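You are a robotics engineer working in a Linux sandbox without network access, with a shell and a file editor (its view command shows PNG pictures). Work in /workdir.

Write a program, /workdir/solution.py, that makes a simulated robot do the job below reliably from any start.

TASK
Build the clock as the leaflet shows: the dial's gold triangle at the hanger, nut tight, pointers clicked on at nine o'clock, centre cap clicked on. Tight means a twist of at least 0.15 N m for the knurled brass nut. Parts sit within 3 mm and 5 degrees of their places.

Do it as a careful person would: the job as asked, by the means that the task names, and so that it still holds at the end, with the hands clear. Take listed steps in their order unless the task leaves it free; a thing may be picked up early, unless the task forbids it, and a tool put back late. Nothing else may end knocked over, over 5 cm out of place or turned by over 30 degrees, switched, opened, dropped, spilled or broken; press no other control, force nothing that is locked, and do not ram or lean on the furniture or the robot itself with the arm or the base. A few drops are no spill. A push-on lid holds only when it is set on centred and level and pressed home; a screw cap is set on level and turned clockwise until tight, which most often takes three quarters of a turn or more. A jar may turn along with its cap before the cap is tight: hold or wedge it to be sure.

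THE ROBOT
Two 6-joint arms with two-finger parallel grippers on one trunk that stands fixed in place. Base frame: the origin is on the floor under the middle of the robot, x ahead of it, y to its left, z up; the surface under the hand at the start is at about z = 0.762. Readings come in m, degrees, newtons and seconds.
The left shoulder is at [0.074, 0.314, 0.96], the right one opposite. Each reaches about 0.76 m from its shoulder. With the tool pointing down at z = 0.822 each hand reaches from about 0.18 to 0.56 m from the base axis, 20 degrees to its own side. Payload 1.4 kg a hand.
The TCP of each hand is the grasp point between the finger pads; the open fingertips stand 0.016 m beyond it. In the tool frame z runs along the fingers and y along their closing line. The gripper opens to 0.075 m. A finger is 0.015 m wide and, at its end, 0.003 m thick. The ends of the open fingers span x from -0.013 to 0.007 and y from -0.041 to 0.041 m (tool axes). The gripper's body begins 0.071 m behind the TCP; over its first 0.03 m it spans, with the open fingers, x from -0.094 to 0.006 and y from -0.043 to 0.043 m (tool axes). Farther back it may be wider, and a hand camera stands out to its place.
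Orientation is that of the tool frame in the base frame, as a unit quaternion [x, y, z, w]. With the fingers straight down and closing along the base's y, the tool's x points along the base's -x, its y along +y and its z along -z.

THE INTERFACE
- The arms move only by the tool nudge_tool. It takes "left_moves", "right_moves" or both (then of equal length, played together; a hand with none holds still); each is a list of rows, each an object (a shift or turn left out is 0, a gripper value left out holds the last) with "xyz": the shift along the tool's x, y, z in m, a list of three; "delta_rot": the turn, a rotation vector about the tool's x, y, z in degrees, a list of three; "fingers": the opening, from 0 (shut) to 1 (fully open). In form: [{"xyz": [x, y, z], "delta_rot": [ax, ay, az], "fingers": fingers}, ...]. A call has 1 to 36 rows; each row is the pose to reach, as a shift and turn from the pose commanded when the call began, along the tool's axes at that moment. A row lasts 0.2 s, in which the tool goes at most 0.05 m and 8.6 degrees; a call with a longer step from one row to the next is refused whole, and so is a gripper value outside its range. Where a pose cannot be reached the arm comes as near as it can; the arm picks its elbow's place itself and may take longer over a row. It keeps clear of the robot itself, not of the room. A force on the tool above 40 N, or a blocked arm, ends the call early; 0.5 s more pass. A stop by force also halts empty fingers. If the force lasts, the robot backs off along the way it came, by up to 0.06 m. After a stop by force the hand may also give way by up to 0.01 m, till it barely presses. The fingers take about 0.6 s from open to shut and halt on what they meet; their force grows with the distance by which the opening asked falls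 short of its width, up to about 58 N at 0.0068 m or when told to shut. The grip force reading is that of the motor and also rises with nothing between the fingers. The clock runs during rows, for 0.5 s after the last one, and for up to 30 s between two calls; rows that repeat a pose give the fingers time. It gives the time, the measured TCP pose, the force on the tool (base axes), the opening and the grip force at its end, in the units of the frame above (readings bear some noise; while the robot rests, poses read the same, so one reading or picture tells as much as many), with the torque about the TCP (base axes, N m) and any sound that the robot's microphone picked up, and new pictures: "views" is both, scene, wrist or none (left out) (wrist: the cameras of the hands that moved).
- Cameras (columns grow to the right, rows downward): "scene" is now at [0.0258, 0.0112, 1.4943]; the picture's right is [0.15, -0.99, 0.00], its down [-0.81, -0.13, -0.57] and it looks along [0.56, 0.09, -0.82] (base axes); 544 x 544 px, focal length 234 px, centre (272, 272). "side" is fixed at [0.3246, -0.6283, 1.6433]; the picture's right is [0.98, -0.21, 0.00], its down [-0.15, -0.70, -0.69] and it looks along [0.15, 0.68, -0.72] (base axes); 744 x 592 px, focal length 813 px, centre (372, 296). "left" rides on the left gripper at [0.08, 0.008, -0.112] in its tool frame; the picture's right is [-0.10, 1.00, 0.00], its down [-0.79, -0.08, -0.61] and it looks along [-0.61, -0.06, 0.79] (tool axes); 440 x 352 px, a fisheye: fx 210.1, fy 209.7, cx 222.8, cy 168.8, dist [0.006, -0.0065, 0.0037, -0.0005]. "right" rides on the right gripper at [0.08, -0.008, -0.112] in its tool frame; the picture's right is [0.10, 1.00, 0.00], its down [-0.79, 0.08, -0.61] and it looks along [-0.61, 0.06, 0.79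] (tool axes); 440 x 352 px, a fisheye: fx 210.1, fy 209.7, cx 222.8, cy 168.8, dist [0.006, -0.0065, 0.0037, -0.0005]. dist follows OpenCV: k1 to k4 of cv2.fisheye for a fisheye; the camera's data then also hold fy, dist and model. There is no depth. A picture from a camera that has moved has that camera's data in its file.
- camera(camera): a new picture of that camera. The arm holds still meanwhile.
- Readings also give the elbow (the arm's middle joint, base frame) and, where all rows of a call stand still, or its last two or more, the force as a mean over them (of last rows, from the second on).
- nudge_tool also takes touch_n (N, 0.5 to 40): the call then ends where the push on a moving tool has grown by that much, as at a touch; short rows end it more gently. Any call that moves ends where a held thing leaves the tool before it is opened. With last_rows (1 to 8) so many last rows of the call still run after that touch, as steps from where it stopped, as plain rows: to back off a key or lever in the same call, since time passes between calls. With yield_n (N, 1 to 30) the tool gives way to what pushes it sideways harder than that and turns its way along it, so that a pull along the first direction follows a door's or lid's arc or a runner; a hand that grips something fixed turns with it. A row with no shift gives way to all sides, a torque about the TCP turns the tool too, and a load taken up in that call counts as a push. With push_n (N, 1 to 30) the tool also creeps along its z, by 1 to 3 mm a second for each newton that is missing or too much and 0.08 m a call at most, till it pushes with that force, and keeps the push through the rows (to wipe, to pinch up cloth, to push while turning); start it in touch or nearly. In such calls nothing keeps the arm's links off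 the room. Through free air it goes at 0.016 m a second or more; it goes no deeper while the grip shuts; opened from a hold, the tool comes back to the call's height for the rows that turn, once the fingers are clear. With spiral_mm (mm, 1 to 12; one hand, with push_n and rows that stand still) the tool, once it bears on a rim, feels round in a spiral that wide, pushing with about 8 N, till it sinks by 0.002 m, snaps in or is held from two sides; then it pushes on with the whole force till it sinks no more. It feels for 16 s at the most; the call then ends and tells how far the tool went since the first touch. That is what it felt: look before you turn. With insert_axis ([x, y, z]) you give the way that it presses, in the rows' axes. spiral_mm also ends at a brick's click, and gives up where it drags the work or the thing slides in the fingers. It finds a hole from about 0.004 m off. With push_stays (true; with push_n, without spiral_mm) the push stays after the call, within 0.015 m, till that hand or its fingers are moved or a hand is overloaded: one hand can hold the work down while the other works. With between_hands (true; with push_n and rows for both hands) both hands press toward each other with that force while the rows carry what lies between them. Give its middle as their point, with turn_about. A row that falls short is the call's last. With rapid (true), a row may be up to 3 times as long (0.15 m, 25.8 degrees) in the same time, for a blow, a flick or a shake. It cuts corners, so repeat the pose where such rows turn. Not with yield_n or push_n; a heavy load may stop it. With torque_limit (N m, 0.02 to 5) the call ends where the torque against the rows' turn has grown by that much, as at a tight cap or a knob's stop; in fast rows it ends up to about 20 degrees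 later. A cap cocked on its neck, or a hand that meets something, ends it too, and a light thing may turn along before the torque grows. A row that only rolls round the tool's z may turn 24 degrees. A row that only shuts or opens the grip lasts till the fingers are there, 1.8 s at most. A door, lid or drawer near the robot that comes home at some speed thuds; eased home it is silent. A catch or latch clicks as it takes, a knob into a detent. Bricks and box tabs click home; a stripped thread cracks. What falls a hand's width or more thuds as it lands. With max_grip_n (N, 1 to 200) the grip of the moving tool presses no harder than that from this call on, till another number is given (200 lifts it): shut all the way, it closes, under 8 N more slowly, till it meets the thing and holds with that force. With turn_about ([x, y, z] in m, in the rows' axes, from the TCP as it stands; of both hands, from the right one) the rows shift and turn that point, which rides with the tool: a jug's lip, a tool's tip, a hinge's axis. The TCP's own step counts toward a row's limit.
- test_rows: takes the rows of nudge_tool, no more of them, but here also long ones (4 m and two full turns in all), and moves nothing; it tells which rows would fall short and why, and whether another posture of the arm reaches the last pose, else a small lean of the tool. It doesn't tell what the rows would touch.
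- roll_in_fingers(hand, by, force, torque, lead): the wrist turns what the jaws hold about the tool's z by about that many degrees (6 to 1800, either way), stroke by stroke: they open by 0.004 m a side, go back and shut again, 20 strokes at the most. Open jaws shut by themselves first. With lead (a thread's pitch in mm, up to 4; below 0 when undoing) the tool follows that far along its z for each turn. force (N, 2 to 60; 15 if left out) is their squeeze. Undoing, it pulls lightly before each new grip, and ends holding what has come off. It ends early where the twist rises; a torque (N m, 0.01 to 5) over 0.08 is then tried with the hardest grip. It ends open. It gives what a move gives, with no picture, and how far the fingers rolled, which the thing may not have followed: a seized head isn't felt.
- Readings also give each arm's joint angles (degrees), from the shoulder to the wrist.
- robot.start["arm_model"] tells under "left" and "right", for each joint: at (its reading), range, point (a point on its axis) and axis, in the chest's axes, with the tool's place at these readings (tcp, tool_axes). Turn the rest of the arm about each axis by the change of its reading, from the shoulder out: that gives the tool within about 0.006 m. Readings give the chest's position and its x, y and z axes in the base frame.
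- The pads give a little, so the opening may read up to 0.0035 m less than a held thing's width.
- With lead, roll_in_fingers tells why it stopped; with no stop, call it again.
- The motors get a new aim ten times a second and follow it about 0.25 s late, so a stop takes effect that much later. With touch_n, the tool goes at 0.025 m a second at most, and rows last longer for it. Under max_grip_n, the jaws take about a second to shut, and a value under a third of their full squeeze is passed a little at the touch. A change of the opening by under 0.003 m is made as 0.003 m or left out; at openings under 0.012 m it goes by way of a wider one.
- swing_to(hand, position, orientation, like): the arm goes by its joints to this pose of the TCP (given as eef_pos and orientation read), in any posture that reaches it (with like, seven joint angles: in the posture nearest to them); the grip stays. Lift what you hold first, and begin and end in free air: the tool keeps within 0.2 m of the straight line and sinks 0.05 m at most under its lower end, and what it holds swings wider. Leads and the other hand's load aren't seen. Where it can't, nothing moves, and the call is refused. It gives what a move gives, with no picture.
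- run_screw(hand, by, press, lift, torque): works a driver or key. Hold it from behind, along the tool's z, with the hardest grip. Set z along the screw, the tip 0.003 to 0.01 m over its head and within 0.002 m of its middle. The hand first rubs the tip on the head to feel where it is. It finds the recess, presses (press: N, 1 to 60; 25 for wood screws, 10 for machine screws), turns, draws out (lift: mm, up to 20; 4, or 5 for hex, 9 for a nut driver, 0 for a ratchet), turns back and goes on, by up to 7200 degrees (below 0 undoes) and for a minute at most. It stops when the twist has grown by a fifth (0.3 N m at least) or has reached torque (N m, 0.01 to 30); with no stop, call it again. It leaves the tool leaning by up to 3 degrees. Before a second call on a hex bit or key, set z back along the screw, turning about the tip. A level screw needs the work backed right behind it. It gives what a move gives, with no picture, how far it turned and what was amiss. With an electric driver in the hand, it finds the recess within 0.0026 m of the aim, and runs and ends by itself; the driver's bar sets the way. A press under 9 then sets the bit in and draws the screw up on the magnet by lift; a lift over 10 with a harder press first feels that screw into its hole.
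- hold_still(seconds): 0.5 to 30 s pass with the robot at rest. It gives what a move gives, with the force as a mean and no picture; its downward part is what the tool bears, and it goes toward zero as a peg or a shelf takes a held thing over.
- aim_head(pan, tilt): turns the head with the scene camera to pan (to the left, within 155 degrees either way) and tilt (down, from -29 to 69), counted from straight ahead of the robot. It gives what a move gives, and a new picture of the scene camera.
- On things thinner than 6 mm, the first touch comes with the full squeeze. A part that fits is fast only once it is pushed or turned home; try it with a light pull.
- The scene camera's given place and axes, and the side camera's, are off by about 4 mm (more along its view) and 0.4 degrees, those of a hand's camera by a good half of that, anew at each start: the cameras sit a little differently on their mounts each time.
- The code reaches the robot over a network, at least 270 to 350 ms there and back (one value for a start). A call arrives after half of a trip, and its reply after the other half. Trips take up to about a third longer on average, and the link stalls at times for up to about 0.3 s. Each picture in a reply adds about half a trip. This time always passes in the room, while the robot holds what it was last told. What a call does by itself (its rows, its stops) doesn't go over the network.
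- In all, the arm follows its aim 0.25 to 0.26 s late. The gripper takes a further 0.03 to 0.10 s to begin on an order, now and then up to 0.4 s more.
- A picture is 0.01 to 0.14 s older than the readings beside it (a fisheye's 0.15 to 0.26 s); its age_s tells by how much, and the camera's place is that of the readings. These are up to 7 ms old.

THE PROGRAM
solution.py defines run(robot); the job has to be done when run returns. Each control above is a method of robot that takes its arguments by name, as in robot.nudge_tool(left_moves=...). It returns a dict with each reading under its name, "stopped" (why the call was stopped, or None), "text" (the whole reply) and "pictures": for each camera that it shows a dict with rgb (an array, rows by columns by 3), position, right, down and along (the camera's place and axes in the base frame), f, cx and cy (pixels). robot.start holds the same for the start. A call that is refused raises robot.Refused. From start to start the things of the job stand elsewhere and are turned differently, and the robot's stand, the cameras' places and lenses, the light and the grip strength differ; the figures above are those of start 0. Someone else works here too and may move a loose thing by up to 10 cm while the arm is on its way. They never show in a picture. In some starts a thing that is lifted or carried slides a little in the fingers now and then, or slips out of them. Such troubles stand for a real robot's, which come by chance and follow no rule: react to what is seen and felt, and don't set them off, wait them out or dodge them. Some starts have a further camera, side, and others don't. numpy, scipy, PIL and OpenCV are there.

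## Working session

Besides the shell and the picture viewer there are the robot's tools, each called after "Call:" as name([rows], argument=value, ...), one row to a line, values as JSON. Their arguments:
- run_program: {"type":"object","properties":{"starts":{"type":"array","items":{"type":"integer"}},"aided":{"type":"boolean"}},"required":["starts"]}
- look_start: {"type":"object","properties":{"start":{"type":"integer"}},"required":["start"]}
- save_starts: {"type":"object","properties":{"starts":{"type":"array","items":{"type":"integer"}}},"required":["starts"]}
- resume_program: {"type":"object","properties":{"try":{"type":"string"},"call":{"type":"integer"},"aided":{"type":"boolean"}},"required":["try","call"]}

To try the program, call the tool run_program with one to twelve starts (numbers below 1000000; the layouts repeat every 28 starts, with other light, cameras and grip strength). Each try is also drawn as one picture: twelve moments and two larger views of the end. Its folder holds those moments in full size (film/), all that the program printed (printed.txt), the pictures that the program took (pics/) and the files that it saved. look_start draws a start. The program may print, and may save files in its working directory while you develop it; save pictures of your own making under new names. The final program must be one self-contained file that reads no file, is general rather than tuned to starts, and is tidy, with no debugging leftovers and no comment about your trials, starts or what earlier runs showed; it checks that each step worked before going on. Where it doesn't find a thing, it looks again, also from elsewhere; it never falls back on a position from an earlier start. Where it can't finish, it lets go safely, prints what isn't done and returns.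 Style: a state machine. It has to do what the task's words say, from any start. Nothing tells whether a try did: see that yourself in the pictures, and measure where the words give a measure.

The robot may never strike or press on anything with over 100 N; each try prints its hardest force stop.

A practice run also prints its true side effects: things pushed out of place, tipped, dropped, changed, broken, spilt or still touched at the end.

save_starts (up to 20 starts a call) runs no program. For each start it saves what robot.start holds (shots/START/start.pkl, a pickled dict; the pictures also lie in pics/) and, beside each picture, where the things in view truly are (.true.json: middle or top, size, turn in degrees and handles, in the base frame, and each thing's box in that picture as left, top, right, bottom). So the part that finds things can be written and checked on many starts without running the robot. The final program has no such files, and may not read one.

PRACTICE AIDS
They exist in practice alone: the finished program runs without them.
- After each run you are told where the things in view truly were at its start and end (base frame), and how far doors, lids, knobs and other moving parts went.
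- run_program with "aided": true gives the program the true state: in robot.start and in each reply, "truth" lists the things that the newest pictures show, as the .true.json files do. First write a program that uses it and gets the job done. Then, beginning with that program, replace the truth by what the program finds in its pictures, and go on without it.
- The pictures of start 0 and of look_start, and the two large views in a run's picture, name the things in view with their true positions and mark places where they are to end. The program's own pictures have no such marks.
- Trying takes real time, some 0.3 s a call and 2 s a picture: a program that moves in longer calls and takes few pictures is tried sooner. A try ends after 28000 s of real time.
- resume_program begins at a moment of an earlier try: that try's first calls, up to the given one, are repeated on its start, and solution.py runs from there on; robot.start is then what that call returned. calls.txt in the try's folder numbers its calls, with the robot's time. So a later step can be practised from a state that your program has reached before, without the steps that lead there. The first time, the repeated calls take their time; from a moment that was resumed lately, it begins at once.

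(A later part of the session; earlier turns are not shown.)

Call:
run_program(starts=[4,5,6,7,9,10,12,13,16,19,20,28], aided=true)

```text
start 4: the program ran to its end; ended at 2040 s after 1311 calls; force stops 0; side effects: none; picture: runs/031_start4/film.png
truly, at the start (base frame, m): black rubber spacer middle [0.601, 0.278, 0.759], turned -68.0 degrees; poured clock dial middle [0.516, 0.384, 0.797], turned 2.0 degrees; brass washer middle [0.513, 0.242, 0.758], turned -68.0 degrees; knurled brass nut middle [0.588, -0.144, 0.761], turned -99.0 degrees; short hour pointer middle [0.568, -0.265, 0.76], turned -99.0 degrees; long minute pointer middle [0.484, -0.233, 0.76], turned -99.0 degrees; brass centre cap middle [0.494, -0.128, 0.762], turned -99.0 degrees; gold bottle lid middle [0.293, -0.601, 0.778], turned to 0.0 degrees (shut 0.0, open 150.0); gold bottle cap middle [0.293, -0.611, 0.778], turned 2.0 degrees; berry bottle lid middle [0.193, -0.605, 0.778], turned to 0.0 degrees (shut 0.0, open 150.0); berry bottle cap middle [0.194, -0.615, 0.778], turned 6.0 degrees; copper jar cap middle [0.14, -0.614, 0.787], turned 2.0 degrees; gold paint bottle middle [0.295, -0.655, 0.778], turned 2.0 degrees; berry paint bottle middle [0.199, -0.658, 0.778], turned 6.0 degrees; violet bottle lid middle [0.089, -0.605, 0.778], turned to 0.0 degrees (shut 0.0, open 150.0); copper paint jar middle [0.142, -0.658, 0.787], turned 2.0 degrees
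truly, at the end (base frame, m): black rubber spacer middle [0.53, 0.06, 0.82], turned -93.0 degrees; poured clock dial middle [0.531, 0.06, 0.825], turned -91.0 degrees; brass washer middle [0.53, 0.06, 0.829], turned -82.0 degrees; knurled brass nut middle [0.53, 0.06, 0.833], turned -117.0 degrees; short hour pointer middle [0.53, 0.078, 0.843], turned -91.0 degrees; long minute pointer middle [0.557, 0.06, 0.851], turned -90.0 degrees; brass centre cap middle [0.486, -0.158, 0.755], turned 153.0 degrees; gold bottle lid middle [0.293, -0.601, 0.778], turned to 0.0 degrees (shut 0.0, open 150.0); berry bottle lid middle [0.193, -0.605, 0.778], turned to 0.0 degrees (shut 0.0, open 150.0); gold bottle cap middle [0.293, -0.611, 0.778], turned 2.0 degrees; berry bottle cap middle [0.194, -0.615, 0.778], turned 6.0 degrees; copper jar cap middle [0.14, -0.614, 0.787], turned 2.0 degrees; gold paint bottle middle [0.295, -0.655, 0.778], turned 2.0 degrees; berry paint bottle middle [0.199, -0.658, 0.778], turned 6.0 degrees; violet bottle lid middle [0.089, -0.605, 0.778], turned to 0.0 degrees (shut 0.0, open 150.0); violet bottle cap middle [0.09, -0.615, 0.778], turned 4.0 degrees
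truly, parts that move: gold bottle lid turns from 0 (shut) to 150 (open) degrees: 0 at the start, 0 to 0 on the way, 0 at the end; berry bottle lid turns from 0 (shut) to 150 (open) degrees: 0 at the start, 0 to 0 on the way, 0 at the end; violet bottle lid turns from 0 (shut) to 150 (open) degrees: 0 at the start, 0 to 0 on the way, 0 at the end; teal bottle lid turns from 0 (shut) to 150 (open) degrees: 0 at the start, 0 to 0 on the way, 0 at the end; medium pump slides from 0 (shut) to 18 (open) mm: -0 at the start, -0 to -0 on the way, -0 at the end
dial: the dial does not lie flat on the spacer
cap: it does not click
cap: it does not click
cap: it does not click
cap: it does not click
cap: it does not click
cap: it does not click
Not done: cap.
END call 1311 pics 482 real 3871 cpu 56

start 5: the program ran to its end; ended at 1601 s after 1065 calls; force stops 0; side effects: none; picture: runs/031_start5/film.png
truly, at the start (base frame, m): black rubber spacer middle [0.568, 0.238, 0.759], turned -98.0 degrees; poured clock dial middle [0.546, 0.372, 0.797], turned -28.0 degrees; brass washer middle [0.474, 0.251, 0.758], turned -98.0 degrees; knurled brass nut middle [0.574, -0.105, 0.761], turned -82.0 degrees; short hour pointer middle [0.59, -0.227, 0.76], turned -82.0 degrees; long minute pointer middle [0.5, -0.221, 0.76], turned -82.0 degrees; brass centre cap middle [0.48, -0.117, 0.762], turned -82.0 degrees; gold bottle lid middle [0.293, -0.601, 0.778], turned to 0.0 degrees (shut 0.0, open 150.0); gold bottle cap middle [0.293, -0.611, 0.778], turned 2.0 degrees; berry bottle lid middle [0.193, -0.605, 0.778], turned to 0.0 degrees (shut 0.0, open 150.0); berry bottle cap middle [0.194, -0.615, 0.778], turned 6.0 degrees; copper jar cap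 middle [0.14, -0.614, 0.787], turned 2.0 degrees; gold paint bottle middle [0.295, -0.655, 0.778], turned 2.0 degrees; berry paint bottle middle [0.199, -0.658, 0.778], turned 6.0 degrees; violet bottle lid middle [0.089, -0.605, 0.778], turned to 0.0 degrees (shut 0.0, open 150.0); copper paint jar middle [0.142, -0.658, 0.787], turned 2.0 degrees
truly, at the end (base frame, m): black rubber spacer middle [0.53, 0.06, 0.82], turned -129.0 degrees; poured clock dial middle [0.53, 0.059, 0.825], turned -91.0 degrees; brass washer middle [0.53, 0.059, 0.829], turned -119.0 degrees; knurled brass nut middle [0.53, 0.06, 0.833], turned -94.0 degrees; short hour pointer middle [0.53, 0.078, 0.843], turned -90.0 degrees; long minute pointer middle [0.558, 0.06, 0.851], turned -89.0 degrees; brass centre cap middle [0.53, 0.06, 0.861], turned -61.0 degrees; gold bottle lid middle [0.293, -0.601, 0.778], turned to 0.0 degrees (shut 0.0, open 150.0); gold bottle cap middle [0.293, -0.611, 0.778], turned 2.0 degrees; berry bottle lid middle [0.193, -0.605, 0.778], turned to 0.0 degrees (shut 0.0, open 150.0); berry bottle cap middle [0.194, -0.615, 0.778], turned 6.0 degrees; copper jar cap middle [0.14, -0.614, 0.787], turned 2.0 degrees; gold paint bottle middle [0.295, -0.655, 0.778], turned 2.0 degrees; berry paint bottle middle [0.199, -0.658, 0.778], turned 6.0 degrees; violet bottle lid middle [0.089, -0.605, 0.778], turned to 0.0 degrees (shut 0.0, open 150.0); violet bottle cap middle [0.09, -0.615, 0.778], turned 4.0 degrees
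truly, parts that move: gold bottle lid turns from 0 (shut) to 150 (open) degrees: 0 at the start, 0 to 0 on the way, 0 at the end; berry bottle lid turns from 0 (shut) to 150 (open) degrees: 0 at the start, 0 to 0 on the way, 0 at the end; violet bottle lid turns from 0 (shut) to 150 (open) degrees: 0 at the start, 0 to 0 on the way, 0 at the end; medium pump slides from 0 (shut) to 18 (open) mm: -0 at the start, -0 to -0 on the way, -0 at the end
The clock is built.
END call 1065 pics 423 real 2936 cpu 46

start 6: the program ran to its end; ended at 1588 s after 1123 calls; force stops 0; side effects: none; picture: runs/031_start6/film.png
truly, at the start (base frame, m): black rubber spacer middle [0.572, 0.233, 0.759], turned -100.0 degrees; poured clock dial middle [0.554, 0.368, 0.797], turned -30.0 degrees; brass washer middle [0.478, 0.249, 0.758], turned -100.0 degrees; knurled brass nut middle [0.588, -0.136, 0.761], turned -98.0 degrees; short hour pointer middle [0.571, -0.258, 0.76], turned -98.0 degrees; long minute pointer middle [0.486, -0.227, 0.76], turned -98.0 degrees; brass centre cap middle [0.494, -0.122, 0.762], turned -98.0 degrees; gold bottle lid middle [0.293, -0.601, 0.778], turned to 0.0 degrees (shut 0.0, open 150.0); gold bottle cap middle [0.293, -0.611, 0.778], turned 2.0 degrees; berry bottle lid middle [0.193, -0.605, 0.778], turned to 0.0 degrees (shut 0.0, open 150.0); berry bottle cap middle [0.194, -0.615, 0.778], turned 6.0 degrees; copper jar cap middle [0.14, -0.614, 0.787], turned 2.0 degrees; gold paint bottle middle [0.295, -0.655, 0.778], turned 2.0 degrees; berry paint bottle middle [0.199, -0.658, 0.778], turned 6.0 degrees; violet bottle lid middle [0.089, -0.605, 0.778], turned to 0.0 degrees (shut 0.0, open 150.0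); copper paint jar middle [0.142, -0.658, 0.787], turned 2.0 degrees
truly, at the end (base frame, m): black rubber spacer middle [0.531, 0.061, 0.82], turned -122.0 degrees; poured clock dial middle [0.531, 0.06, 0.825], turned -91.0 degrees; brass washer middle [0.53, 0.061, 0.829], turned -121.0 degrees; knurled brass nut middle [0.53, 0.06, 0.833], turned -105.0 degrees; short hour pointer middle [0.53, 0.078, 0.843], turned -90.0 degrees; long minute pointer middle [0.558, 0.061, 0.851], turned -89.0 degrees; brass centre cap middle [0.53, 0.06, 0.861], turned -81.0 degrees; gold bottle lid middle [0.293, -0.601, 0.778], turned to 0.0 degrees (shut 0.0, open 150.0); gold bottle cap middle [0.293, -0.611, 0.778], turned 2.0 degrees; berry bottle lid middle [0.193, -0.605, 0.778], turned to 0.0 degrees (shut 0.0, open 150.0); berry bottle cap middle [0.194, -0.615, 0.778], turned 6.0 degrees; copper jar cap middle [0.14, -0.614, 0.787], turned 2.0 degrees; gold paint bottle middle [0.295, -0.655, 0.778], turned 2.0 degrees; berry paint bottle middle [0.199, -0.658, 0.778], turned 6.0 degrees; violet bottle lid middle [0.089, -0.605, 0.778], turned to 0.0 degrees (shut 0.0, open 150.0); violet bottle cap middle [0.09, -0.615, 0.778], turned 4.0 degrees
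truly, parts that move: gold bottle lid turns from 0 (shut) to 150 (open) degrees: 0 at the start, 0 to 0 on the way, 0 at the end; berry bottle lid turns from 0 (shut) to 150 (open) degrees: 0 at the start, 0 to 0 on the way, 0 at the end; violet bottle lid turns from 0 (shut) to 150 (open) degrees: 0 at the start, 0 to 0 on the way, 0 at the end; teal bottle lid turns from 0 (shut) to 150 (open) degrees: 0 at the start, 0 to 0 on the way, 0 at the end; medium pump slides from 0 (shut) to 18 (open) mm: -0 at the start, -0 to -0 on the way, -0 at the end
The clock is built.
END call 1123 pics 465 real 3308 cpu 51

start 7: the program ran to its end; ended at 1612 s after 1062 calls; force stops 0; side effects: none; picture: runs/031_start7/film.png
truly, at the start (base frame, m): black rubber spacer middle [0.577, 0.246, 0.759], turned -85.0 degrees; poured clock dial middle [0.525, 0.371, 0.797], turned -15.0 degrees; brass washer middle [0.483, 0.237, 0.758], turned -85.0 degrees; knurled brass nut middle [0.6, -0.108, 0.761], turned -95.0 degrees; short hour pointer middle [0.591, -0.231, 0.76], turned -95.0 degrees; long minute pointer middle [0.504, -0.206, 0.76], turned -95.0 degrees; brass centre cap middle [0.506, -0.1, 0.762], turned -95.0 degrees; gold bottle lid middle [0.293, -0.601, 0.778], turned to 0.0 degrees (shut 0.0, open 150.0); gold bottle cap middle [0.293, -0.611, 0.778], turned 2.0 degrees; berry bottle lid middle [0.193, -0.605, 0.778], turned to 0.0 degrees (shut 0.0, open 150.0); berry bottle cap middle [0.194, -0.615, 0.778], turned 6.0 degrees; copper jar cap middle [0.14, -0.614, 0.787], turned 2.0 degrees; gold paint bottle middle [0.295, -0.655, 0.778], turned 2.0 degrees; berry paint bottle middle [0.199, -0.658, 0.778], turned 6.0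 degrees; violet bottle lid middle [0.089, -0.605, 0.778], turned to 0.0 degrees (shut 0.0, open 150.0); copper paint jar middle [0.142, -0.658, 0.787], turned 2.0 degrees
truly, at the end (base frame, m): black rubber spacer middle [0.531, 0.061, 0.82], turned -104.0 degrees; poured clock dial middle [0.531, 0.06, 0.825], turned -90.0 degrees; brass washer middle [0.53, 0.061, 0.829], turned -111.0 degrees; knurled brass nut middle [0.53, 0.06, 0.833], turned -114.0 degrees; short hour pointer middle [0.53, 0.078, 0.843], turned -90.0 degrees; long minute pointer middle [0.558, 0.061, 0.851], turned -89.0 degrees; brass centre cap middle [0.53, 0.06, 0.861], turned -81.0 degrees; gold bottle lid middle [0.293, -0.601, 0.778], turned to 0.0 degrees (shut 0.0, open 150.0); berry bottle lid middle [0.193, -0.605, 0.778], turned to 0.0 degrees (shut 0.0, open 150.0); gold bottle cap middle [0.293, -0.611, 0.778], turned 2.0 degrees; berry bottle cap middle [0.194, -0.615, 0.778], turned 6.0 degrees; copper jar cap middle [0.14, -0.614, 0.787], turned 2.0 degrees; gold paint bottle middle [0.295, -0.655, 0.778], turned 2.0 degrees; berry paint bottle middle [0.199, -0.658, 0.778], turned 6.0 degrees; violet bottle lid middle [0.089, -0.605, 0.778], turned to 0.0 degrees (shut 0.0, open 150.0); violet bottle cap middle [0.09, -0.615, 0.778], turned 4.0 degrees
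truly, parts that move: gold bottle lid turns from 0 (shut) to 150 (open) degrees: 0 at the start, 0 to 0 on the way, 0 at the end; berry bottle lid turns from 0 (shut) to 150 (open) degrees: 0 at the start, 0 to 0 on the way, 0 at the end; violet bottle lid turns from 0 (shut) to 150 (open) degrees: 0 at the start, 0 to 0 on the way, 0 at the end; teal bottle lid turns from 0 (shut) to 150 (open) degrees: 0 at the start, 0 to 0 on the way, 0 at the end; medium pump slides from 0 (shut) to 18 (open) mm: -0 at the start, -0 to -0 on the way, -0 at the end
The clock is built.
END call 1062 pics 397 real 2828 cpu 47

start 9: the program ran to its end; ended at 1431 s after 844 calls; force stops 0; side effects: none; picture: runs/031_start9/film.png
truly, at the start (base frame, m): black rubber spacer middle [0.597, 0.148, 0.759], turned -87.0 degrees; poured clock dial middle [0.55, 0.275, 0.797], turned -17.0 degrees; brass washer middle [0.502, 0.143, 0.758], turned -87.0 degrees; knurled brass nut middle [0.583, -0.258, 0.761], turned -92.0 degrees; short hour pointer middle [0.58, -0.381, 0.76], turned -92.0 degrees; long minute pointer middle [0.492, -0.36, 0.76], turned -92.0 degrees; brass centre cap middle [0.488, -0.255, 0.762], turned -92.0 degrees; gold bottle lid middle [0.293, -0.701, 0.778], turned to 0.0 degrees (shut 0.0, open 150.0); berry bottle lid middle [0.193, -0.705, 0.778], turned to 0.0 degrees (shut 0.0, open 150.0); gold bottle cap middle [0.293, -0.711, 0.778], turned 2.0 degrees; berry bottle cap middle [0.194, -0.715, 0.778], turned 6.0 degrees; copper jar cap middle [0.14, -0.714, 0.787], turned 2.0 degrees; violet bottle lid middle [0.089, -0.705, 0.778], turned to 0.0 degrees (shut 0.0, open 150.0); violet bottle cap middle [0.09, -0.715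, 0.778], turned 4.0 degrees; berry paint bottle middle [0.199, -0.758, 0.778], turned 6.0 degrees; gold paint bottle middle [0.295, -0.755, 0.778], turned 2.0 degrees
truly, at the end (base frame, m): black rubber spacer middle [0.528, -0.041, 0.82], turned -107.0 degrees; poured clock dial middle [0.528, -0.041, 0.825], turned -92.0 degrees; brass washer middle [0.528, -0.041, 0.829], turned -107.0 degrees; knurled brass nut middle [0.528, -0.041, 0.833], turned -125.0 degrees; short hour pointer middle [0.58, -0.381, 0.76], turned -92.0 degrees; long minute pointer middle [0.492, -0.36, 0.76], turned -92.0 degrees; brass centre cap middle [0.488, -0.255, 0.762], turned -92.0 degrees; gold bottle lid middle [0.293, -0.701, 0.778], turned to 0.0 degrees (shut 0.0, open 150.0); berry bottle lid middle [0.193, -0.705, 0.778], turned to 0.0 degrees (shut 0.0, open 150.0); gold bottle cap middle [0.293, -0.711, 0.778], turned 2.0 degrees; berry bottle cap middle [0.194, -0.715, 0.778], turned 6.0 degrees; copper jar cap middle [0.14, -0.714, 0.787], turned 2.0 degrees; violet bottle lid middle [0.089, -0.705, 0.778], turned to 0.0 degrees (shut 0.0, open 150.0); violet bottle cap middle [0.09, -0.715, 0.778], turned 4.0 degrees; gold paint bottle middle [0.295, -0.755, 0.778], turned 2.0 degrees; berry paint bottle middle [0.199, -0.758, 0.778], turned 6.0 degrees
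truly, parts that move: gold bottle lid turns from 0 (shut) to 150 (open) degrees: 0 at the start, 0 to 0 on the way, 0 at the end; berry bottle lid turns from 0 (shut) to 150 (open) degrees: 0 at the start, 0 to 0 on the way, 0 at the end; violet bottle lid turns from 0 (shut) to 150 (open) degrees: 0 at the start, 0 to 0 on the way, 0 at the end; teal bottle lid turns from 0 (shut) to 150 (open) degrees: 0 at the start, 0 to 0 on the way, 0 at the end
nut: 16 hard strokes were not enough
nut: 16 hard strokes were not enough
nut: 16 hard strokes were not enough
nut: 16 hard strokes were not enough
nut: 16 hard strokes were not enough
nut: 16 hard strokes were not enough
Not done: nut, hour pointer, minute pointer, cap.
END call 844 pics 292 real 2637 cpu 37

start 10: the program ran to its end; ended at 1525 s after 974 calls; force stops 0; side effects: none; picture: runs/031_start10/film.png
truly, at the start (base frame, m): black rubber spacer middle [0.594, 0.265, 0.759], turned -89.0 degrees; poured clock dial middle [0.551, 0.394, 0.797], turned -19.0 degrees; brass washer middle [0.499, 0.262, 0.758], turned -89.0 degrees; knurled brass nut middle [0.58, -0.135, 0.761], turned -88.0 degrees; short hour pointer middle [0.585, -0.258, 0.76], turned -88.0 degrees; long minute pointer middle [0.496, -0.244, 0.76], turned -88.0 degrees; brass centre cap middle [0.485, -0.139, 0.762], turned -88.0 degrees; gold bottle lid middle [0.293, -0.601, 0.778], turned to 0.0 degrees (shut 0.0, open 150.0); gold bottle cap middle [0.293, -0.611, 0.778], turned 2.0 degrees; berry bottle lid middle [0.193, -0.605, 0.778], turned to 0.0 degrees (shut 0.0, open 150.0); berry bottle cap middle [0.194, -0.615, 0.778], turned 6.0 degrees; copper jar cap middle [0.14, -0.614, 0.787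], turned 2.0 degrees; gold paint bottle middle [0.295, -0.655, 0.778], turned 2.0 degrees; berry paint bottle middle [0.199, -0.658, 0.778], turned 6.0 degrees; violet bottle lid middle [0.089, -0.605, 0.778], turned to 0.0 degrees (shut 0.0, open 150.0); copper paint jar middle [0.142, -0.658, 0.787], turned 2.0 degrees
truly, at the end (base frame, m): black rubber spacer middle [0.53, 0.06, 0.82], turned -106.0 degrees; poured clock dial middle [0.531, 0.06, 0.825], turned -91.0 degrees; brass washer middle [0.53, 0.06, 0.829], turned -121.0 degrees; knurled brass nut middle [0.53, 0.06, 0.833], turned -100.0 degrees; short hour pointer middle [0.531, 0.078, 0.843], turned -91.0 degrees; long minute pointer middle [0.558, 0.06, 0.851], turned -89.0 degrees; brass centre cap middle [0.53, 0.06, 0.861], turned -72.0 degrees; gold bottle lid middle [0.293, -0.601, 0.778], turned to 0.0 degrees (shut 0.0, open 150.0); berry bottle lid middle [0.193, -0.605, 0.778], turned to 0.0 degrees (shut 0.0, open 150.0); gold bottle cap middle [0.293, -0.611, 0.778], turned 2.0 degrees; berry bottle cap middle [0.194, -0.615, 0.778], turned 6.0 degrees; copper jar cap middle [0.14, -0.614, 0.787], turned 2.0 degrees; gold paint bottle middle [0.295, -0.655, 0.778], turned 2.0 degrees; berry paint bottle middle [0.199, -0.658, 0.778], turned 6.0 degrees; violet bottle lid middle [0.089, -0.605, 0.778], turned to 0.0 degrees (shut 0.0, open 150.0); violet bottle cap middle [0.09, -0.615, 0.778], turned 4.0 degrees
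truly, parts that move: gold bottle lid turns from 0 (shut) to 150 (open) degrees: 0 at the start, 0 to 0 on the way, 0 at the end; berry bottle lid turns from 0 (shut) to 150 (open) degrees: 0 at the start, 0 to 0 on the way, 0 at the end; violet bottle lid turns from 0 (shut) to 150 (open) degrees: 0 at the start, 0 to 0 on the way, 0 at the end; teal bottle lid turns from 0 (shut) to 150 (open) degrees: 0 at the start, 0 to 0 on the way, 0 at the end; medium pump slides from 0 (shut) to 18 (open) mm: -0 at the start, -0 to -0 on the way, -0 at the end
The clock is built.
END call 974 pics 374 real 2756 cpu 43

start 12: the program ran to its end; ended at 2175 s after 1420 calls; force stops 0; side effects: none; picture: runs/031_start12/film.png
truly, at the start (base frame, m): black rubber spacer middle [0.584, 0.25, 0.759], turned -90.0 degrees; poured clock dial middle [0.543, 0.38, 0.797], turned -20.0 degrees; brass washer middle [0.489, 0.249, 0.758], turned -90.0 degrees; knurled brass nut middle [0.552, -0.1, 0.761], turned -71.0 degrees; short hour pointer middle [0.592, -0.217, 0.76], turned -71.0 degrees; long minute pointer middle [0.502, -0.228, 0.76], turned -71.0 degrees; brass centre cap middle [0.462, -0.131, 0.762], turned -71.0 degrees; gold bottle lid middle [0.293, -0.601, 0.778], turned to 0.0 degrees (shut 0.0, open 150.0); gold bottle cap middle [0.293, -0.611, 0.778], turned 2.0 degrees; berry bottle lid middle [0.193, -0.605, 0.778], turned to 0.0 degrees (shut 0.0, open 150.0); berry bottle cap middle [0.194, -0.615, 0.778], turned 6.0 degrees; copper jar cap middle [0.14, -0.614, 0.787], turned 2.0 degrees; gold paint bottle middle [0.295, -0.655, 0.778], turned 2.0 degrees; berry paint bottle middle [0.199, -0.658, 0.778], turned 6.0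 degrees; violet bottle lid middle [0.089, -0.605, 0.778], turned to 0.0 degrees (shut 0.0, open 150.0); copper paint jar middle [0.142, -0.658, 0.787], turned 2.0 degrees
truly, at the end (base frame, m): black rubber spacer middle [0.53, 0.061, 0.82], turned -104.0 degrees; poured clock dial middle [0.53, 0.061, 0.825], turned -90.0 degrees; brass washer middle [0.529, 0.061, 0.829], turned -120.0 degrees; knurled brass nut middle [0.529, 0.061, 0.833], turned -84.0 degrees; short hour pointer middle [0.59, -0.217, 0.76], turned -71.0 degrees; long minute pointer middle [0.501, -0.23, 0.76], turned -71.0 degrees; brass centre cap middle [0.46, -0.133, 0.762], turned -71.0 degrees; gold bottle lid middle [0.293, -0.601, 0.778], turned to 0.0 degrees (shut 0.0, open 150.0); berry bottle lid middle [0.193, -0.605, 0.778], turned to 0.0 degrees (shut 0.0, open 150.0); gold bottle cap middle [0.293, -0.611, 0.778], turned 2.0 degrees; berry bottle cap middle [0.194, -0.615, 0.778], turned 6.0 degrees; copper jar cap middle [0.14, -0.614, 0.787], turned 2.0 degrees; gold paint bottle middle [0.295, -0.655, 0.778], turned 2.0 degrees; berry paint bottle middle [0.199, -0.658, 0.778], turned 6.0 degrees; violet bottle lid middle [0.089, -0.605, 0.778], turned to 0.0 degrees (shut 0.0, open 150.0); violet bottle cap middle [0.09, -0.615, 0.778], turned 4.0 degrees
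truly, parts that move: gold bottle lid turns from 0 (shut) to 150 (open) degrees: 0 at the start, 0 to 0 on the way, 0 at the end; berry bottle lid turns from 0 (shut) to 150 (open) degrees: 0 at the start, 0 to 0 on the way, 0 at the end; violet bottle lid turns from 0 (shut) to 150 (open) degrees: 0 at the start, 0 to 0 on the way, 0 at the end; teal bottle lid turns from 0 (shut) to 150 (open) degrees: 0 at the start, 0 to 0 on the way, 0 at the end
nut: the left hand does not settle in its place
nut: the left arm fell short of its way
nut: stopped in row 15 (left hand): the arm was blocked; the commanded pose is now the measured one
nut: the left hand does not settle in its place
nut: 16 hard strokes were not enough
nut: 16 hard strokes were not enough
Not done: nut, hour pointer, minute pointer, cap.
END call 1420 pics 524 real 4009 cpu 61

start 13: the program ran to its end; ended at 349 s after 241 calls; force stops 0; side effects: none; picture: runs/031_start13/film.png
truly, at the start (base frame, m): black rubber spacer middle [0.565, 0.218, 0.759], turned -96.0 degrees; poured clock dial middle [0.538, 0.351, 0.797], turned -26.0 degrees; brass washer middle [0.471, 0.228, 0.758], turned -96.0 degrees; knurled brass nut middle [0.604, -0.154, 0.761], turned -95.0 degrees; short hour pointer middle [0.593, -0.277, 0.76], turned -95.0 degrees; long minute pointer middle [0.506, -0.251, 0.76], turned -95.0 degrees; brass centre cap middle [0.509, -0.146, 0.762], turned -95.0 degrees; gold bottle lid middle [0.293, -0.601, 0.778], turned to 0.0 degrees (shut 0.0, open 150.0); gold bottle cap middle [0.293, -0.611, 0.778], turned 2.0 degrees; berry bottle lid middle [0.193, -0.605, 0.778], turned to 0.0 degrees (shut 0.0, open 150.0); berry bottle cap middle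 [0.194, -0.615, 0.778], turned 6.0 degrees; copper jar cap middle [0.14, -0.614, 0.787], turned 2.0 degrees; gold paint bottle middle [0.295, -0.655, 0.778], turned 2.0 degrees; berry paint bottle middle [0.199, -0.658, 0.778], turned 6.0 degrees; clock movement middle [0.565, 0.06, 0.831], turned -90.0 degrees; violet bottle lid middle [0.089, -0.605, 0.778], turned to 0.0 degrees (shut 0.0, open 150.0)
truly, at the end (base frame, m): black rubber spacer middle [0.53, 0.061, 0.82], turned -113.0 degrees; poured clock dial middle [0.531, 0.06, 0.825], turned -79.0 degrees; brass washer middle [0.467, 0.227, 0.758], turned -96.0 degrees; knurled brass nut middle [0.604, -0.154, 0.761], turned -95.0 degrees; short hour pointer middle [0.593, -0.277, 0.76], turned -95.0 degrees; long minute pointer middle [0.506, -0.251, 0.76], turned -95.0 degrees; brass centre cap middle [0.509, -0.146, 0.762], turned -95.0 degrees; gold bottle lid middle [0.293, -0.601, 0.778], turned to 0.0 degrees (shut 0.0, open 150.0); berry bottle lid middle [0.193, -0.605, 0.778], turned to 0.0 degrees (shut 0.0, open 150.0); gold bottle cap middle [0.293, -0.611, 0.778], turned 2.0 degrees; berry bottle cap middle [0.194, -0.615, 0.778], turned 6.0 degrees; copper jar cap middle [0.14, -0.614, 0.787], turned 2.0 degrees; gold paint bottle middle [0.295, -0.655, 0.778], turned 2.0 degrees; berry paint bottle middle [0.199, -0.658, 0.778], turned 6.0 degrees; violet bottle lid middle [0.089, -0.605, 0.778], turned to 0.0 degrees (shut 0.0, open 150.0); violet bottle cap middle [0.09, -0.615, 0.778], turned 4.0 degrees
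truly, parts that move: gold bottle lid turns from 0 (shut) to 150 (open) degrees: 0 at the start, 0 to 0 on the way, 0 at the end; berry bottle lid turns from 0 (shut) to 150 (open) degrees: 0 at the start, 0 to 0 on the way, 0 at the end; violet bottle lid turns from 0 (shut) to 150 (open) degrees: 0 at the start, 0 to 0 on the way, 0 at the end
dial: the dial does not lie flat on the spacer
dial: the dial does not lie flat on the spacer
dial: the dial does not lie flat on the spacer
dial: the dial does not lie flat on the spacer
dial: the dial does not lie flat on the spacer
dial: the dial does not lie flat on the spacer
Not done: dial, washer, nut, hour pointer, minute pointer, cap.
END call 241 pics 99 real 507 cpu 11

start 16: the program ran to its end; ended at 1508 s after 999 calls; force stops 0; side effects: none; picture: runs/031_start16/film.png
truly, at the start (base frame, m): black rubber spacer middle [0.571, 0.297, 0.759], turned -92.0 degrees; poured clock dial middle [0.535, 0.428, 0.797], turned -22.0 degrees; brass washer middle [0.476, 0.299, 0.758], turned -92.0 degrees; knurled brass nut middle [0.6, -0.1, 0.761], turned -100.0 degrees; short hour pointer middle [0.579, -0.221, 0.76], turned -100.0 degrees; long minute pointer middle [0.495, -0.188, 0.76], turned -100.0 degrees; brass centre cap middle [0.507, -0.083, 0.762], turned -100.0 degrees; gold bottle lid middle [0.293, -0.551, 0.778], turned to 0.0 degrees (shut 0.0, open 150.0); gold bottle cap middle [0.293, -0.561, 0.778], turned 2.0 degrees; berry bottle lid middle [0.193, -0.555, 0.778], turned to 0.0 degrees (shut 0.0, open 150.0); berry bottle cap middle [0.194, -0.565, 0.778], turned 6.0 degrees; gold paint bottle middle [0.295, -0.605, 0.778], turned 2.0 degrees; copper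 jar cap middle [0.14, -0.564, 0.787], turned 2.0 degrees; berry paint bottle middle [0.199, -0.608, 0.778], turned 6.0 degrees; copper paint jar middle [0.142, -0.608, 0.787], turned 2.0 degrees; violet bottle lid middle [0.089, -0.555, 0.778], turned to 0.0 degrees (shut 0.0, open 150.0)
truly, at the end (base frame, m): black rubber spacer middle [0.53, 0.111, 0.82], turned -115.0 degrees; poured clock dial middle [0.531, 0.11, 0.825], turned -90.0 degrees; brass washer middle [0.53, 0.11, 0.829], turned -117.0 degrees; knurled brass nut middle [0.53, 0.11, 0.833], turned -100.0 degrees; short hour pointer middle [0.531, 0.128, 0.843], turned -91.0 degrees; long minute pointer middle [0.503, -0.167, 0.751], turned 62.0 degrees; brass centre cap middle [0.505, -0.084, 0.762], turned -100.0 degrees; gold bottle lid middle [0.293, -0.551, 0.778], turned to 0.0 degrees (shut 0.0, open 150.0); gold bottle cap middle [0.293, -0.561, 0.778], turned 2.0 degrees; berry bottle lid middle [0.193, -0.555, 0.778], turned to 0.0 degrees (shut 0.0, open 150.0); berry bottle cap middle [0.194, -0.565, 0.778], turned 6.0 degrees; copper jar cap middle [0.14, -0.564, 0.787], turned 2.0 degrees; gold paint bottle middle [0.295, -0.605, 0.778], turned 2.0 degrees; berry paint bottle middle [0.199, -0.608, 0.778], turned 6.0 degrees; copper paint jar middle [0.142, -0.608, 0.787], turned 2.0 degrees; violet bottle lid middle [0.089, -0.555, 0.778], turned to 0.0 degrees (shut 0.0, open 150.0)
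truly, parts that move: gold bottle lid turns from 0 (shut) to 150 (open) degrees: 0 at the start, 0 to 0 on the way, 0 at the end; berry bottle lid turns from 0 (shut) to 150 (open) degrees: 0 at the start, 0 to 0 on the way, 0 at the end; violet bottle lid turns from 0 (shut) to 150 (open) degrees: 0 at the start, 0 to 0 on the way, 0 at the end; teal bottle lid turns from 0 (shut) to 150 (open) degrees: 0 at the start, 0 to 0 on the way, 0 at the end; medium pump slides from 0 (shut) to 18 (open) mm: -0 at the start, -0 to -0 on the way, -0 at the end
minute pointer: the left hand does not settle in its place
minute pointer: the left arm fell short of its way
minute pointer: it does not show on the pointer board
minute pointer: the right hand does not settle in its place
minute pointer: it does not show on the pointer board
minute pointer: it does not show on the pointer board
Not done: minute pointer, cap.
END call 999 pics 391 real 2594 cpu 47

start 19: the program ran to its end; ended at 1882 s after 1291 calls; force stops 0; side effects: none; picture: runs/031_start19/film.png
truly, at the start (base frame, m): black rubber spacer middle [0.575, 0.298, 0.759], turned -89.0 degrees; poured clock dial middle [0.534, 0.428, 0.797], turned -19.0 degrees; brass washer middle [0.48, 0.297, 0.758], turned -89.0 degrees; knurled brass nut middle [0.569, -0.079, 0.761], turned -78.0 degrees; short hour pointer middle [0.595, -0.199, 0.76], turned -78.0 degrees; long minute pointer middle [0.505, -0.2, 0.76], turned -78.0 degrees; brass centre cap middle [0.476, -0.099, 0.762], turned -78.0 degrees; gold bottle lid middle [0.293, -0.551, 0.778], turned to 0.0 degrees (shut 0.0, open 150.0); gold bottle cap middle [0.293, -0.561, 0.778], turned 2.0 degrees; berry bottle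 lid middle [0.193, -0.555, 0.778], turned to 0.0 degrees (shut 0.0, open 150.0); berry bottle cap middle [0.194, -0.565, 0.778], turned 6.0 degrees; gold paint bottle middle [0.295, -0.605, 0.778], turned 2.0 degrees; copper jar cap middle [0.14, -0.564, 0.787], turned 2.0 degrees; berry paint bottle middle [0.199, -0.608, 0.778], turned 6.0 degrees; copper paint jar middle [0.142, -0.608, 0.787], turned 2.0 degrees; violet bottle lid middle [0.089, -0.555, 0.778], turned to 0.0 degrees (shut 0.0, open 150.0)
truly, at the end (base frame, m): black rubber spacer middle [0.53, 0.11, 0.82], turned -114.0 degrees; poured clock dial middle [0.531, 0.11, 0.825], turned -90.0 degrees; brass washer middle [0.53, 0.11, 0.829], turned -113.0 degrees; knurled brass nut middle [0.53, 0.11, 0.833], turned -88.0 degrees; short hour pointer middle [0.531, 0.128, 0.843], turned -92.0 degrees; long minute pointer middle [0.558, 0.111, 0.851], turned -90.0 degrees; brass centre cap middle [0.53, 0.11, 0.861], turned -88.0 degrees; gold bottle lid middle [0.293, -0.551, 0.778], turned to 0.0 degrees (shut 0.0, open 150.0); berry bottle lid middle [0.193, -0.555, 0.778], turned to 0.0 degrees (shut 0.0, open 150.0); gold bottle cap middle [0.293, -0.561, 0.778], turned 2.0 degrees; berry bottle cap middle [0.194, -0.565, 0.778], turned 6.0 degrees; copper jar cap middle [0.14, -0.564, 0.787], turned 2.0 degrees; gold paint bottle middle [0.295, -0.605, 0.778], turned 2.0 degrees; berry paint bottle middle [0.199, -0.608, 0.778], turned 6.0 degrees; copper paint jar middle [0.142, -0.608, 0.787], turned 2.0 degrees; violet bottle lid middle [0.089, -0.555, 0.778], turned to 0.0 degrees (shut 0.0, open 150.0)
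truly, parts that move: gold bottle lid turns from 0 (shut) to 150 (open) degrees: 0 at the start, 0 to 0 on the way, 0 at the end; berry bottle lid turns from 0 (shut) to 150 (open) degrees: 0 at the start, 0 to 0 on the way, 0 at the end; violet bottle lid turns from 0 (shut) to 150 (open) degrees: 0 at the start, 0 to 0 on the way, 0 at the end; medium pump slides from 0 (shut) to 18 (open) mm: -0 at the start, -0 to -0 on the way, -0 at the end
cap: the left hand does not settle in its place
cap: the left hand does not settle in its place
cap: the left hand does not settle in its place
cap: the left hand does not settle in its place
The clock is built.
END call 1291 pics 530 real 3280 cpu 53

start 20: the program ran to its end; ended at 1553 s after 1070 calls; force stops 0; side effects: none; picture: runs/031_start20/film.png
truly, at the start (base frame, m): black rubber spacer middle [0.586, 0.202, 0.759], turned -95.0 degrees; poured clock dial middle [0.558, 0.335, 0.797], turned -25.0 degrees; brass washer middle [0.491, 0.211, 0.758], turned -95.0 degrees; knurled brass nut middle [0.578, -0.173, 0.761], turned -92.0 degrees; short hour pointer middle [0.574, -0.295, 0.76], turned -92.0 degrees; long minute pointer middle [0.486, -0.274, 0.76], turned -92.0 degrees; brass centre cap middle [0.483, -0.169, 0.762], turned -92.0 degrees; gold bottle lid middle [0.293, -0.651, 0.778], turned to 0.0 degrees (shut 0.0, open 150.0); gold bottle cap middle [0.293, -0.661, 0.778], turned 2.0 degrees; berry bottle lid middle [0.193, -0.655, 0.778], turned to 0.0 degrees (shut 0.0, open 150.0); berry bottle cap middle [0.194, -0.665, 0.778], turned 6.0 degrees; copper jar cap middle [0.14, -0.664, 0.787], turned 2.0 degrees; gold paint bottle middle [0.295, -0.705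, 0.778], turned 2.0 degrees; berry paint bottle middle [0.199, -0.708, 0.778], turned 6.0 degrees; violet bottle lid middle [0.089, -0.655, 0.778], turned to 0.0 degrees (shut 0.0, open 150.0); violet bottle cap middle [0.09, -0.665, 0.778], turned 4.0 degrees
truly, at the end (base frame, m): black rubber spacer middle [0.53, 0.01, 0.82], turned -118.0 degrees; poured clock dial middle [0.53, 0.01, 0.825], turned -92.0 degrees; brass washer middle [0.53, 0.01, 0.829], turned -124.0 degrees; knurled brass nut middle [0.53, 0.01, 0.833], turned -106.0 degrees; short hour pointer middle [0.557, -0.347, 0.752], turned 3.0 degrees; long minute pointer middle [0.485, -0.275, 0.76], turned -92.0 degrees; brass centre cap middle [0.482, -0.169, 0.762], turned -92.0 degrees; gold bottle lid middle [0.293, -0.651, 0.778], turned to 0.0 degrees (shut 0.0, open 150.0); gold bottle cap middle [0.293, -0.661, 0.778], turned 2.0 degrees; berry bottle lid middle [0.193, -0.655, 0.778], turned to 0.0 degrees (shut 0.0, open 150.0); berry bottle cap middle [0.194, -0.665, 0.778], turned 6.0 degrees; copper jar cap middle [0.14, -0.664, 0.787], turned 2.0 degrees; gold paint bottle middle [0.295, -0.705, 0.778], turned 2.0 degrees; violet bottle lid middle [0.089, -0.655, 0.778], turned to 0.0 degrees (shut 0.0, open 150.0); berry paint bottle middle [0.199, -0.708, 0.778], turned 6.0 degrees; violet bottle cap middle [0.09, -0.665, 0.778], turned 4.0 degrees
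truly, parts that move: gold bottle lid turns from 0 (shut) to 150 (open) degrees: 0 at the start, 0 to 0 on the way, 0 at the end; berry bottle lid turns from 0 (shut) to 150 (open) degrees: 0 at the start, 0 to 0 on the way, 0 at the end; violet bottle lid turns from 0 (shut) to 150 (open) degrees: 0 at the start, 0 to 0 on the way, 0 at the end; medium pump slides from 0 (shut) to 18 (open) mm: -0 at the start, -0 to -0 on the way, -0 at the end
hour pointer: stopped in row 10 (right hand): the held thing left the tool; the commanded pose is now the measured one
hour pointer: it does not show on the pointer board
hour pointer: it does not show on the pointer board
hour pointer: it does not show on the pointer board
hour pointer: it does not show on the pointer board
hour pointer: it does not show on the pointer board
Not done: hour pointer, minute pointer, cap.
END call 1070 pics 422 real 2971 cpu 49

start 28: the program ran to its end; ended at 354 s after 257 calls; force stops 0; side effects: none; picture: runs/031_start28/film.png
truly, at the start (base frame, m): black rubber spacer middle [0.555, 0.325, 0.759], turned -104.0 degrees; poured clock dial middle [0.547, 0.461, 0.797], turned -34.0 degrees; brass washer middle [0.463, 0.348, 0.758], turned -104.0 degrees; knurled brass nut middle [0.583, -0.049, 0.761], turned -92.0 degrees; short hour pointer middle [0.579, -0.172, 0.76], turned -92.0 degrees; long minute pointer middle [0.491, -0.152, 0.76], turned -92.0 degrees; brass centre cap middle [0.488, -0.046, 0.762], turned -92.0 degrees; clean stir stick middle [0.604, -0.361, 0.839], turned 171.0 degrees; stick pot middle [0.6, -0.385, 0.804], turned 0.0 degrees; clean stir stick middle [0.619, -0.401, 0.839], turned 48.0 degrees; gold bottle lid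 middle [0.293, -0.501, 0.778], turned to 0.0 degrees (shut 0.0, open 150.0); gold bottle cap middle [0.293, -0.511, 0.778], turned 2.0 degrees; hands board middle [0.53, -0.123, 0.751], turned -92.0 degrees; gold paint bottle middle [0.295, -0.555, 0.778], turned 2.0 degrees; berry paint bottle middle [0.199, -0.558, 0.778], turned 6.0 degrees; copper jar cap middle [0.14, -0.514, 0.787], turned 2.0 degrees
truly, at the end (base frame, m): black rubber spacer middle [0.53, 0.16, 0.82], turned -129.0 degrees; poured clock dial middle [0.531, 0.16, 0.825], turned -85.0 degrees; brass washer middle [0.461, 0.347, 0.758], turned -104.0 degrees; knurled brass nut middle [0.583, -0.049, 0.761], turned -92.0 degrees; short hour pointer middle [0.579, -0.172, 0.76], turned -92.0 degrees; long minute pointer middle [0.491, -0.152, 0.76], turned -92.0 degrees; brass centre cap middle [0.488, -0.046, 0.762], turned -92.0 degrees; gold bottle lid middle [0.293, -0.501, 0.778], turned to 0.0 degrees (shut 0.0, open 150.0); gold bottle cap middle [0.293, -0.511, 0.778], turned 2.0 degrees; berry bottle lid middle [0.193, -0.505, 0.778], turned to 0.0 degrees (shut 0.0, open 150.0); berry bottle cap middle [0.194, -0.515, 0.778], turned 6.0 degrees; gold paint bottle middle [0.295, -0.555, 0.778], turned 2.0 degrees; copper jar cap middle [0.14, -0.514, 0.787], turned 2.0 degrees; berry paint bottle middle [0.199, -0.558, 0.778], turned 6.0 degrees; copper paint jar middle [0.142, -0.558, 0.787], turned 2.0 degrees; gold stir stick middle [0.261, -0.669, 0.831], turned -83.0 degrees
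truly, parts that move: gold bottle lid turns from 0 (shut) to 150 (open) degrees: 0 at the start, 0 to 0 on the way, 0 at the end; violet bottle lid turns from 0 (shut) to 150 (open) degrees: 0 at the start, 0 to 0 on the way, 0 at the end; berry bottle lid turns from 0 (shut) to 150 (open) degrees: 0 at the start, 0 to 0 on the way, 0 at the end
dial: the dial does not show in the right camera
dial: the dial does not show in the right camera
dial: the dial does not lie flat on the spacer
dial: the dial does not lie flat on the spacer
dial: the dial does not lie flat on the spacer
dial: the dial does not lie flat on the spacer
Not done: dial, washer, nut, hour pointer, minute pointer, cap.
END call 257 pics 102 real 556 cpu 12
```

```bash
cd /workdir
for s in 13 28; do echo "--- $s"; awk '/== watch/{f=1} f' runs/031_start$s/log.txt | grep -vE "pulse|T d clock" | cut -c1-150 | head -34; done
```

```text
--- 13
== watch_dial call 117 pics 49 t 171.6 real 263
   sight 120 r clock 0.89 n180 jump [-4.8  0.3  4.7  0.1 -1.  -1.3]
   sight 121 r clock 0.87 n180 jump [ 0.2 -0.3  0.   0.1  0.1  0.2]
== thread_dial_dial call 121 pics 51 t 179.0 real 277
   measure 123 dial 0.91 n101 d [-0.9 -0.3  0.9  0.4  0.3  0.2] at [ 0.3  1.9 61.7] hd 10.1 sl 4.9
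   measure 125 dial 0.86 n99 d [-0.4 -0.1  0.5  0.2  0.2  0. ] at [ 0.3  1.5 52.8] hd 10.2 sl 5.4
   measure 127 dial 0.89 n102 d [-0.4 -0.   0.6  0.3  0.2 -0.4] at [ 0.9  1.4 49.3] hd 9.6 sl 4.5
   sink aim [0. 0.] end [-0.1  0.1  6.2] touches 0
   lowered dial 25 [-0.   0.1  6.2] hd 11.3 q [  1.   62.3  94.7 -41.   14.7  73.3] left open 5.7
   measure 182 dial 0.78 n121 d [ 1.4  0.4  0.1 -0.2 -2.2 -0.8] at [0.5 0.8 4.5] hd 0.1 sl 0.5
== turn_dial_dial call 182 pics 80 t 250.9 real 409
   measure 186 dial 0.83 n147 d [ 0.1 -0.1 -0.  -0.  -0.   0. ] at [5.8 1.2 5.1] hd -0.2 sl 1.6
   sight 187 l clock 0.79 n183 jump [-3.8 -2.5  0.   0.8  1.3 -0. ]
      dial 11.5 tri 0.0 0.71 dots 9 9 | T d -79.0 0 [530.  61. 825.] n -95.0 0 [ 604. -154.  761.] w -96.0 0 [467. 227. 758.] m -90.0 0 [565.  60. 831
   rub -9.8 from 11.5
   sight 189 l clock 0.74 n130 jump [ 0.6  1.6 -0.3 -0.1 -0.4  0.2]
      dial 11.5 tri -0.5 0.45 dots 5 5 | T d -79.0 0 [530.  61. 825.] n -95.0 0 [ 604. -154.  761.] w -96.0 0 [467. 227. 758.] m -90.0 0 [565.  60. 83
   sight 191 l clock 0.52 n62 jump [ 17.4  44.9   5.9   0.7  -7.1 -21.8]
   measure 199 dial 0.30 n138 d [ 0.6  0.5 -0.3 -0.7  0.1  0.3] at [-1.7 23.5 -3.3] hd 136.8 sl 5.9
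   measure 200 dial 0.79 n149 d [-3.9  3.5  5.5  2.2 -1.   1.2] at [30.8 23.6 17.6] hd -22.3 sl 7.3
dial: the dial does not lie flat on the spacer
== recover_dial call 200 pics 86 t 288.7 real 448
== turn_dial_dial call 203 pics 86 t 294.3 real 452
   measure 206 dial 0.37 n123 d [ 2.3 -0.1 -4.1  5.2 -1.9  4.3] at [ 18.5  24.  -21.8] hd -170.9 sl 10.7
   measure 207 dial 0.77 n133 d [ 0.8 -0.1  1.2 -0.1 -1.8 -0.1] at [25.6 35.7 19.4] hd 0.4 sl 7.1
dial: the dial does not lie flat on the spacer
== recover_dial call 207 pics 88 t 298.1 real 457
== turn_dial_dial call 210 pics 88 t 303.7 real 461
   measure 213 dial 0.23 n138 d [-0.9  0.2  2.8 -1.2  2.8  1.1] at [ 0.5 13.8  0.5] hd 151.4 sl 4.6
   measure 214 dial 0.38 n138 d [ 0.1  0.9  0.7 -0.4  0.8 -1.2] at [21.2 22.  13.8] hd 10.7 sl 5.7
   measure 215 dial 0.79 n159 d [ 0. -0. -0. -0.  0. -0.] at [17.9 37.2 16.5] hd -0.4 sl 7.6
dial: the dial does not lie flat on the spacer
== recover_dial call 215 pics 91 t 308.4 real 468
== turn_dial_dial call 218 pics 91 t 314.8 real 472
--- 28
== watch_dial call 114 pics 47 t 157.1 real 246
   sight 117 r clock 0.84 n183 jump [  6.5 -12.4 -13.1  -3.7   2.3   0.2]
   sight 118 r clock 0.85 n193 jump [ 0.1 -0.1 -0.   0.   0.   0. ]
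== thread_dial_dial call 118 pics 49 t 164.9 real 262
   measure 120 dial 0.70 n103 d [ 4.2  5.  -3.3  0.9 -1.7  2.1] at [-1.4  1.2 67.5] hd -87.6 sl 6.4
   measure 121 dial 0.69 n103 d [ 4.   4.  -2.9  0.5 -1.7  1. ] at [-1.4  1.2 67.4] hd -87.6 sl 6.5
   measure 122 dial 0.56 n100 d [ 3.4  6.4 -3.2  0.3 -2.3  5.9] at [-0.9  0.2 69.2] hd -88.4 sl 5.3
dial: the dial does not show in the right camera
== recover_dial call 122 pics 52 t 169.5 real 272
== watch_dial call 124 pics 52 t 173.7 real 277
   sight 127 r clock 0.75 n133 jump [ 2.8  0.6  0.5 -0.7  1.  -0.1]
   sight 128 r clock 0.79 n133 jump [-0.4 -0.3  0.2  0.1 -0.  -0.1]
== thread_dial_dial call 128 pics 54 t 176.7 real 285
   measure 130 dial 0.64 n107 d [ 2.3  7.  -4.8  2.1  1.5  2. ] at [-1.   1.7 69.3] hd -177.1 sl 6.9
   measure 131 dial 0.61 n112 d [ 4.4  2.  -2.6 -0.8 -1.9 -1.9] at [-0.5  2.4 68.9] hd -87.5 sl 6.4
   measure 132 dial 0.66 n108 d [ 2.8  7.4 -5.   2.   1.1  1.4] at [-1.1  1.8 69.4] hd -177.2 sl 6.8
dial: the dial does not show in the right camera
== recover_dial call 132 pics 57 t 179.4 real 292
== watch_dial call 133 pics 57 t 182.3 real 294
   sight 136 r clock 0.82 n130 jump [-0.9  1.1  0.2  0.   0.1  0.1]
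   sight 137 r clock 0.79 n131 jump [-0.   0.1  0.  -0.  -0.   0. ]
== thread_dial_dial call 137 pics 59 t 185.1 real 302
   measure 139 dial 0.54 n102 d [ 4.3  2.9 -3.1  0.  -0.9 -0.7] at [ 1.6 -1.  69.5] hd 179.1 sl 4.0
   measure 140 dial 0.73 n102 d [ 3.   0.5 -2.1 -1.2 -0.8 -2. ] at [-0.8  2.4 67.6] hd -87.4 sl 6.5
   measure 142 dial 0.80 n107 d [-0.2 -0.5  0.4 -0.1  0.2 -0.5] at [ 1.8  0.7 51.6] hd 3.2 sl 8.1
   measure 144 dial 0.85 n109 d [ 0.9 -0.  -0.5 -0.5 -0.2 -1.4] at [ 0.3  0.5 48.4] hd -87.7 sl 8.2
   sink aim [0. 0.] end [1.  0.7 7.8] touches 0
   lowered dial 22 [1.1 0.4 7.8] hd -85.1 q [-12.   56.1 110.8 -49.5  17.   73.3] left open 5.7
   measure 193 dial 0.76 n127 d [-0.7 -0.3  0.6 -0.3  0.2 -0.3] at [-1.3  0.2  3.9] hd 90.2 sl 1.2
== turn_dial_dial call 193 pics 86 t 243.4 real 437
   measure 197 dial 0.77 n140 d [-0.7  2.6  3.2  1.5 -1.9  1.7] at [ 6.  -4.4  5. ] hd 0.1 sl 4.4
   sight 198 l clock 0.77 n169 jump [0.6 2.7 2.1 1.1 4.2 0. ]
      dial 5.2 tri 0.0 0.54 dots 8 8 | T d -85.0 0 [530. 160. 825.] n -92.0 0 [583. -49. 761.] w -104.0 0 [461. 347. 758.] m -90.0 0 [565. 160. 831.]
   rub -3.5 from 5.2
```

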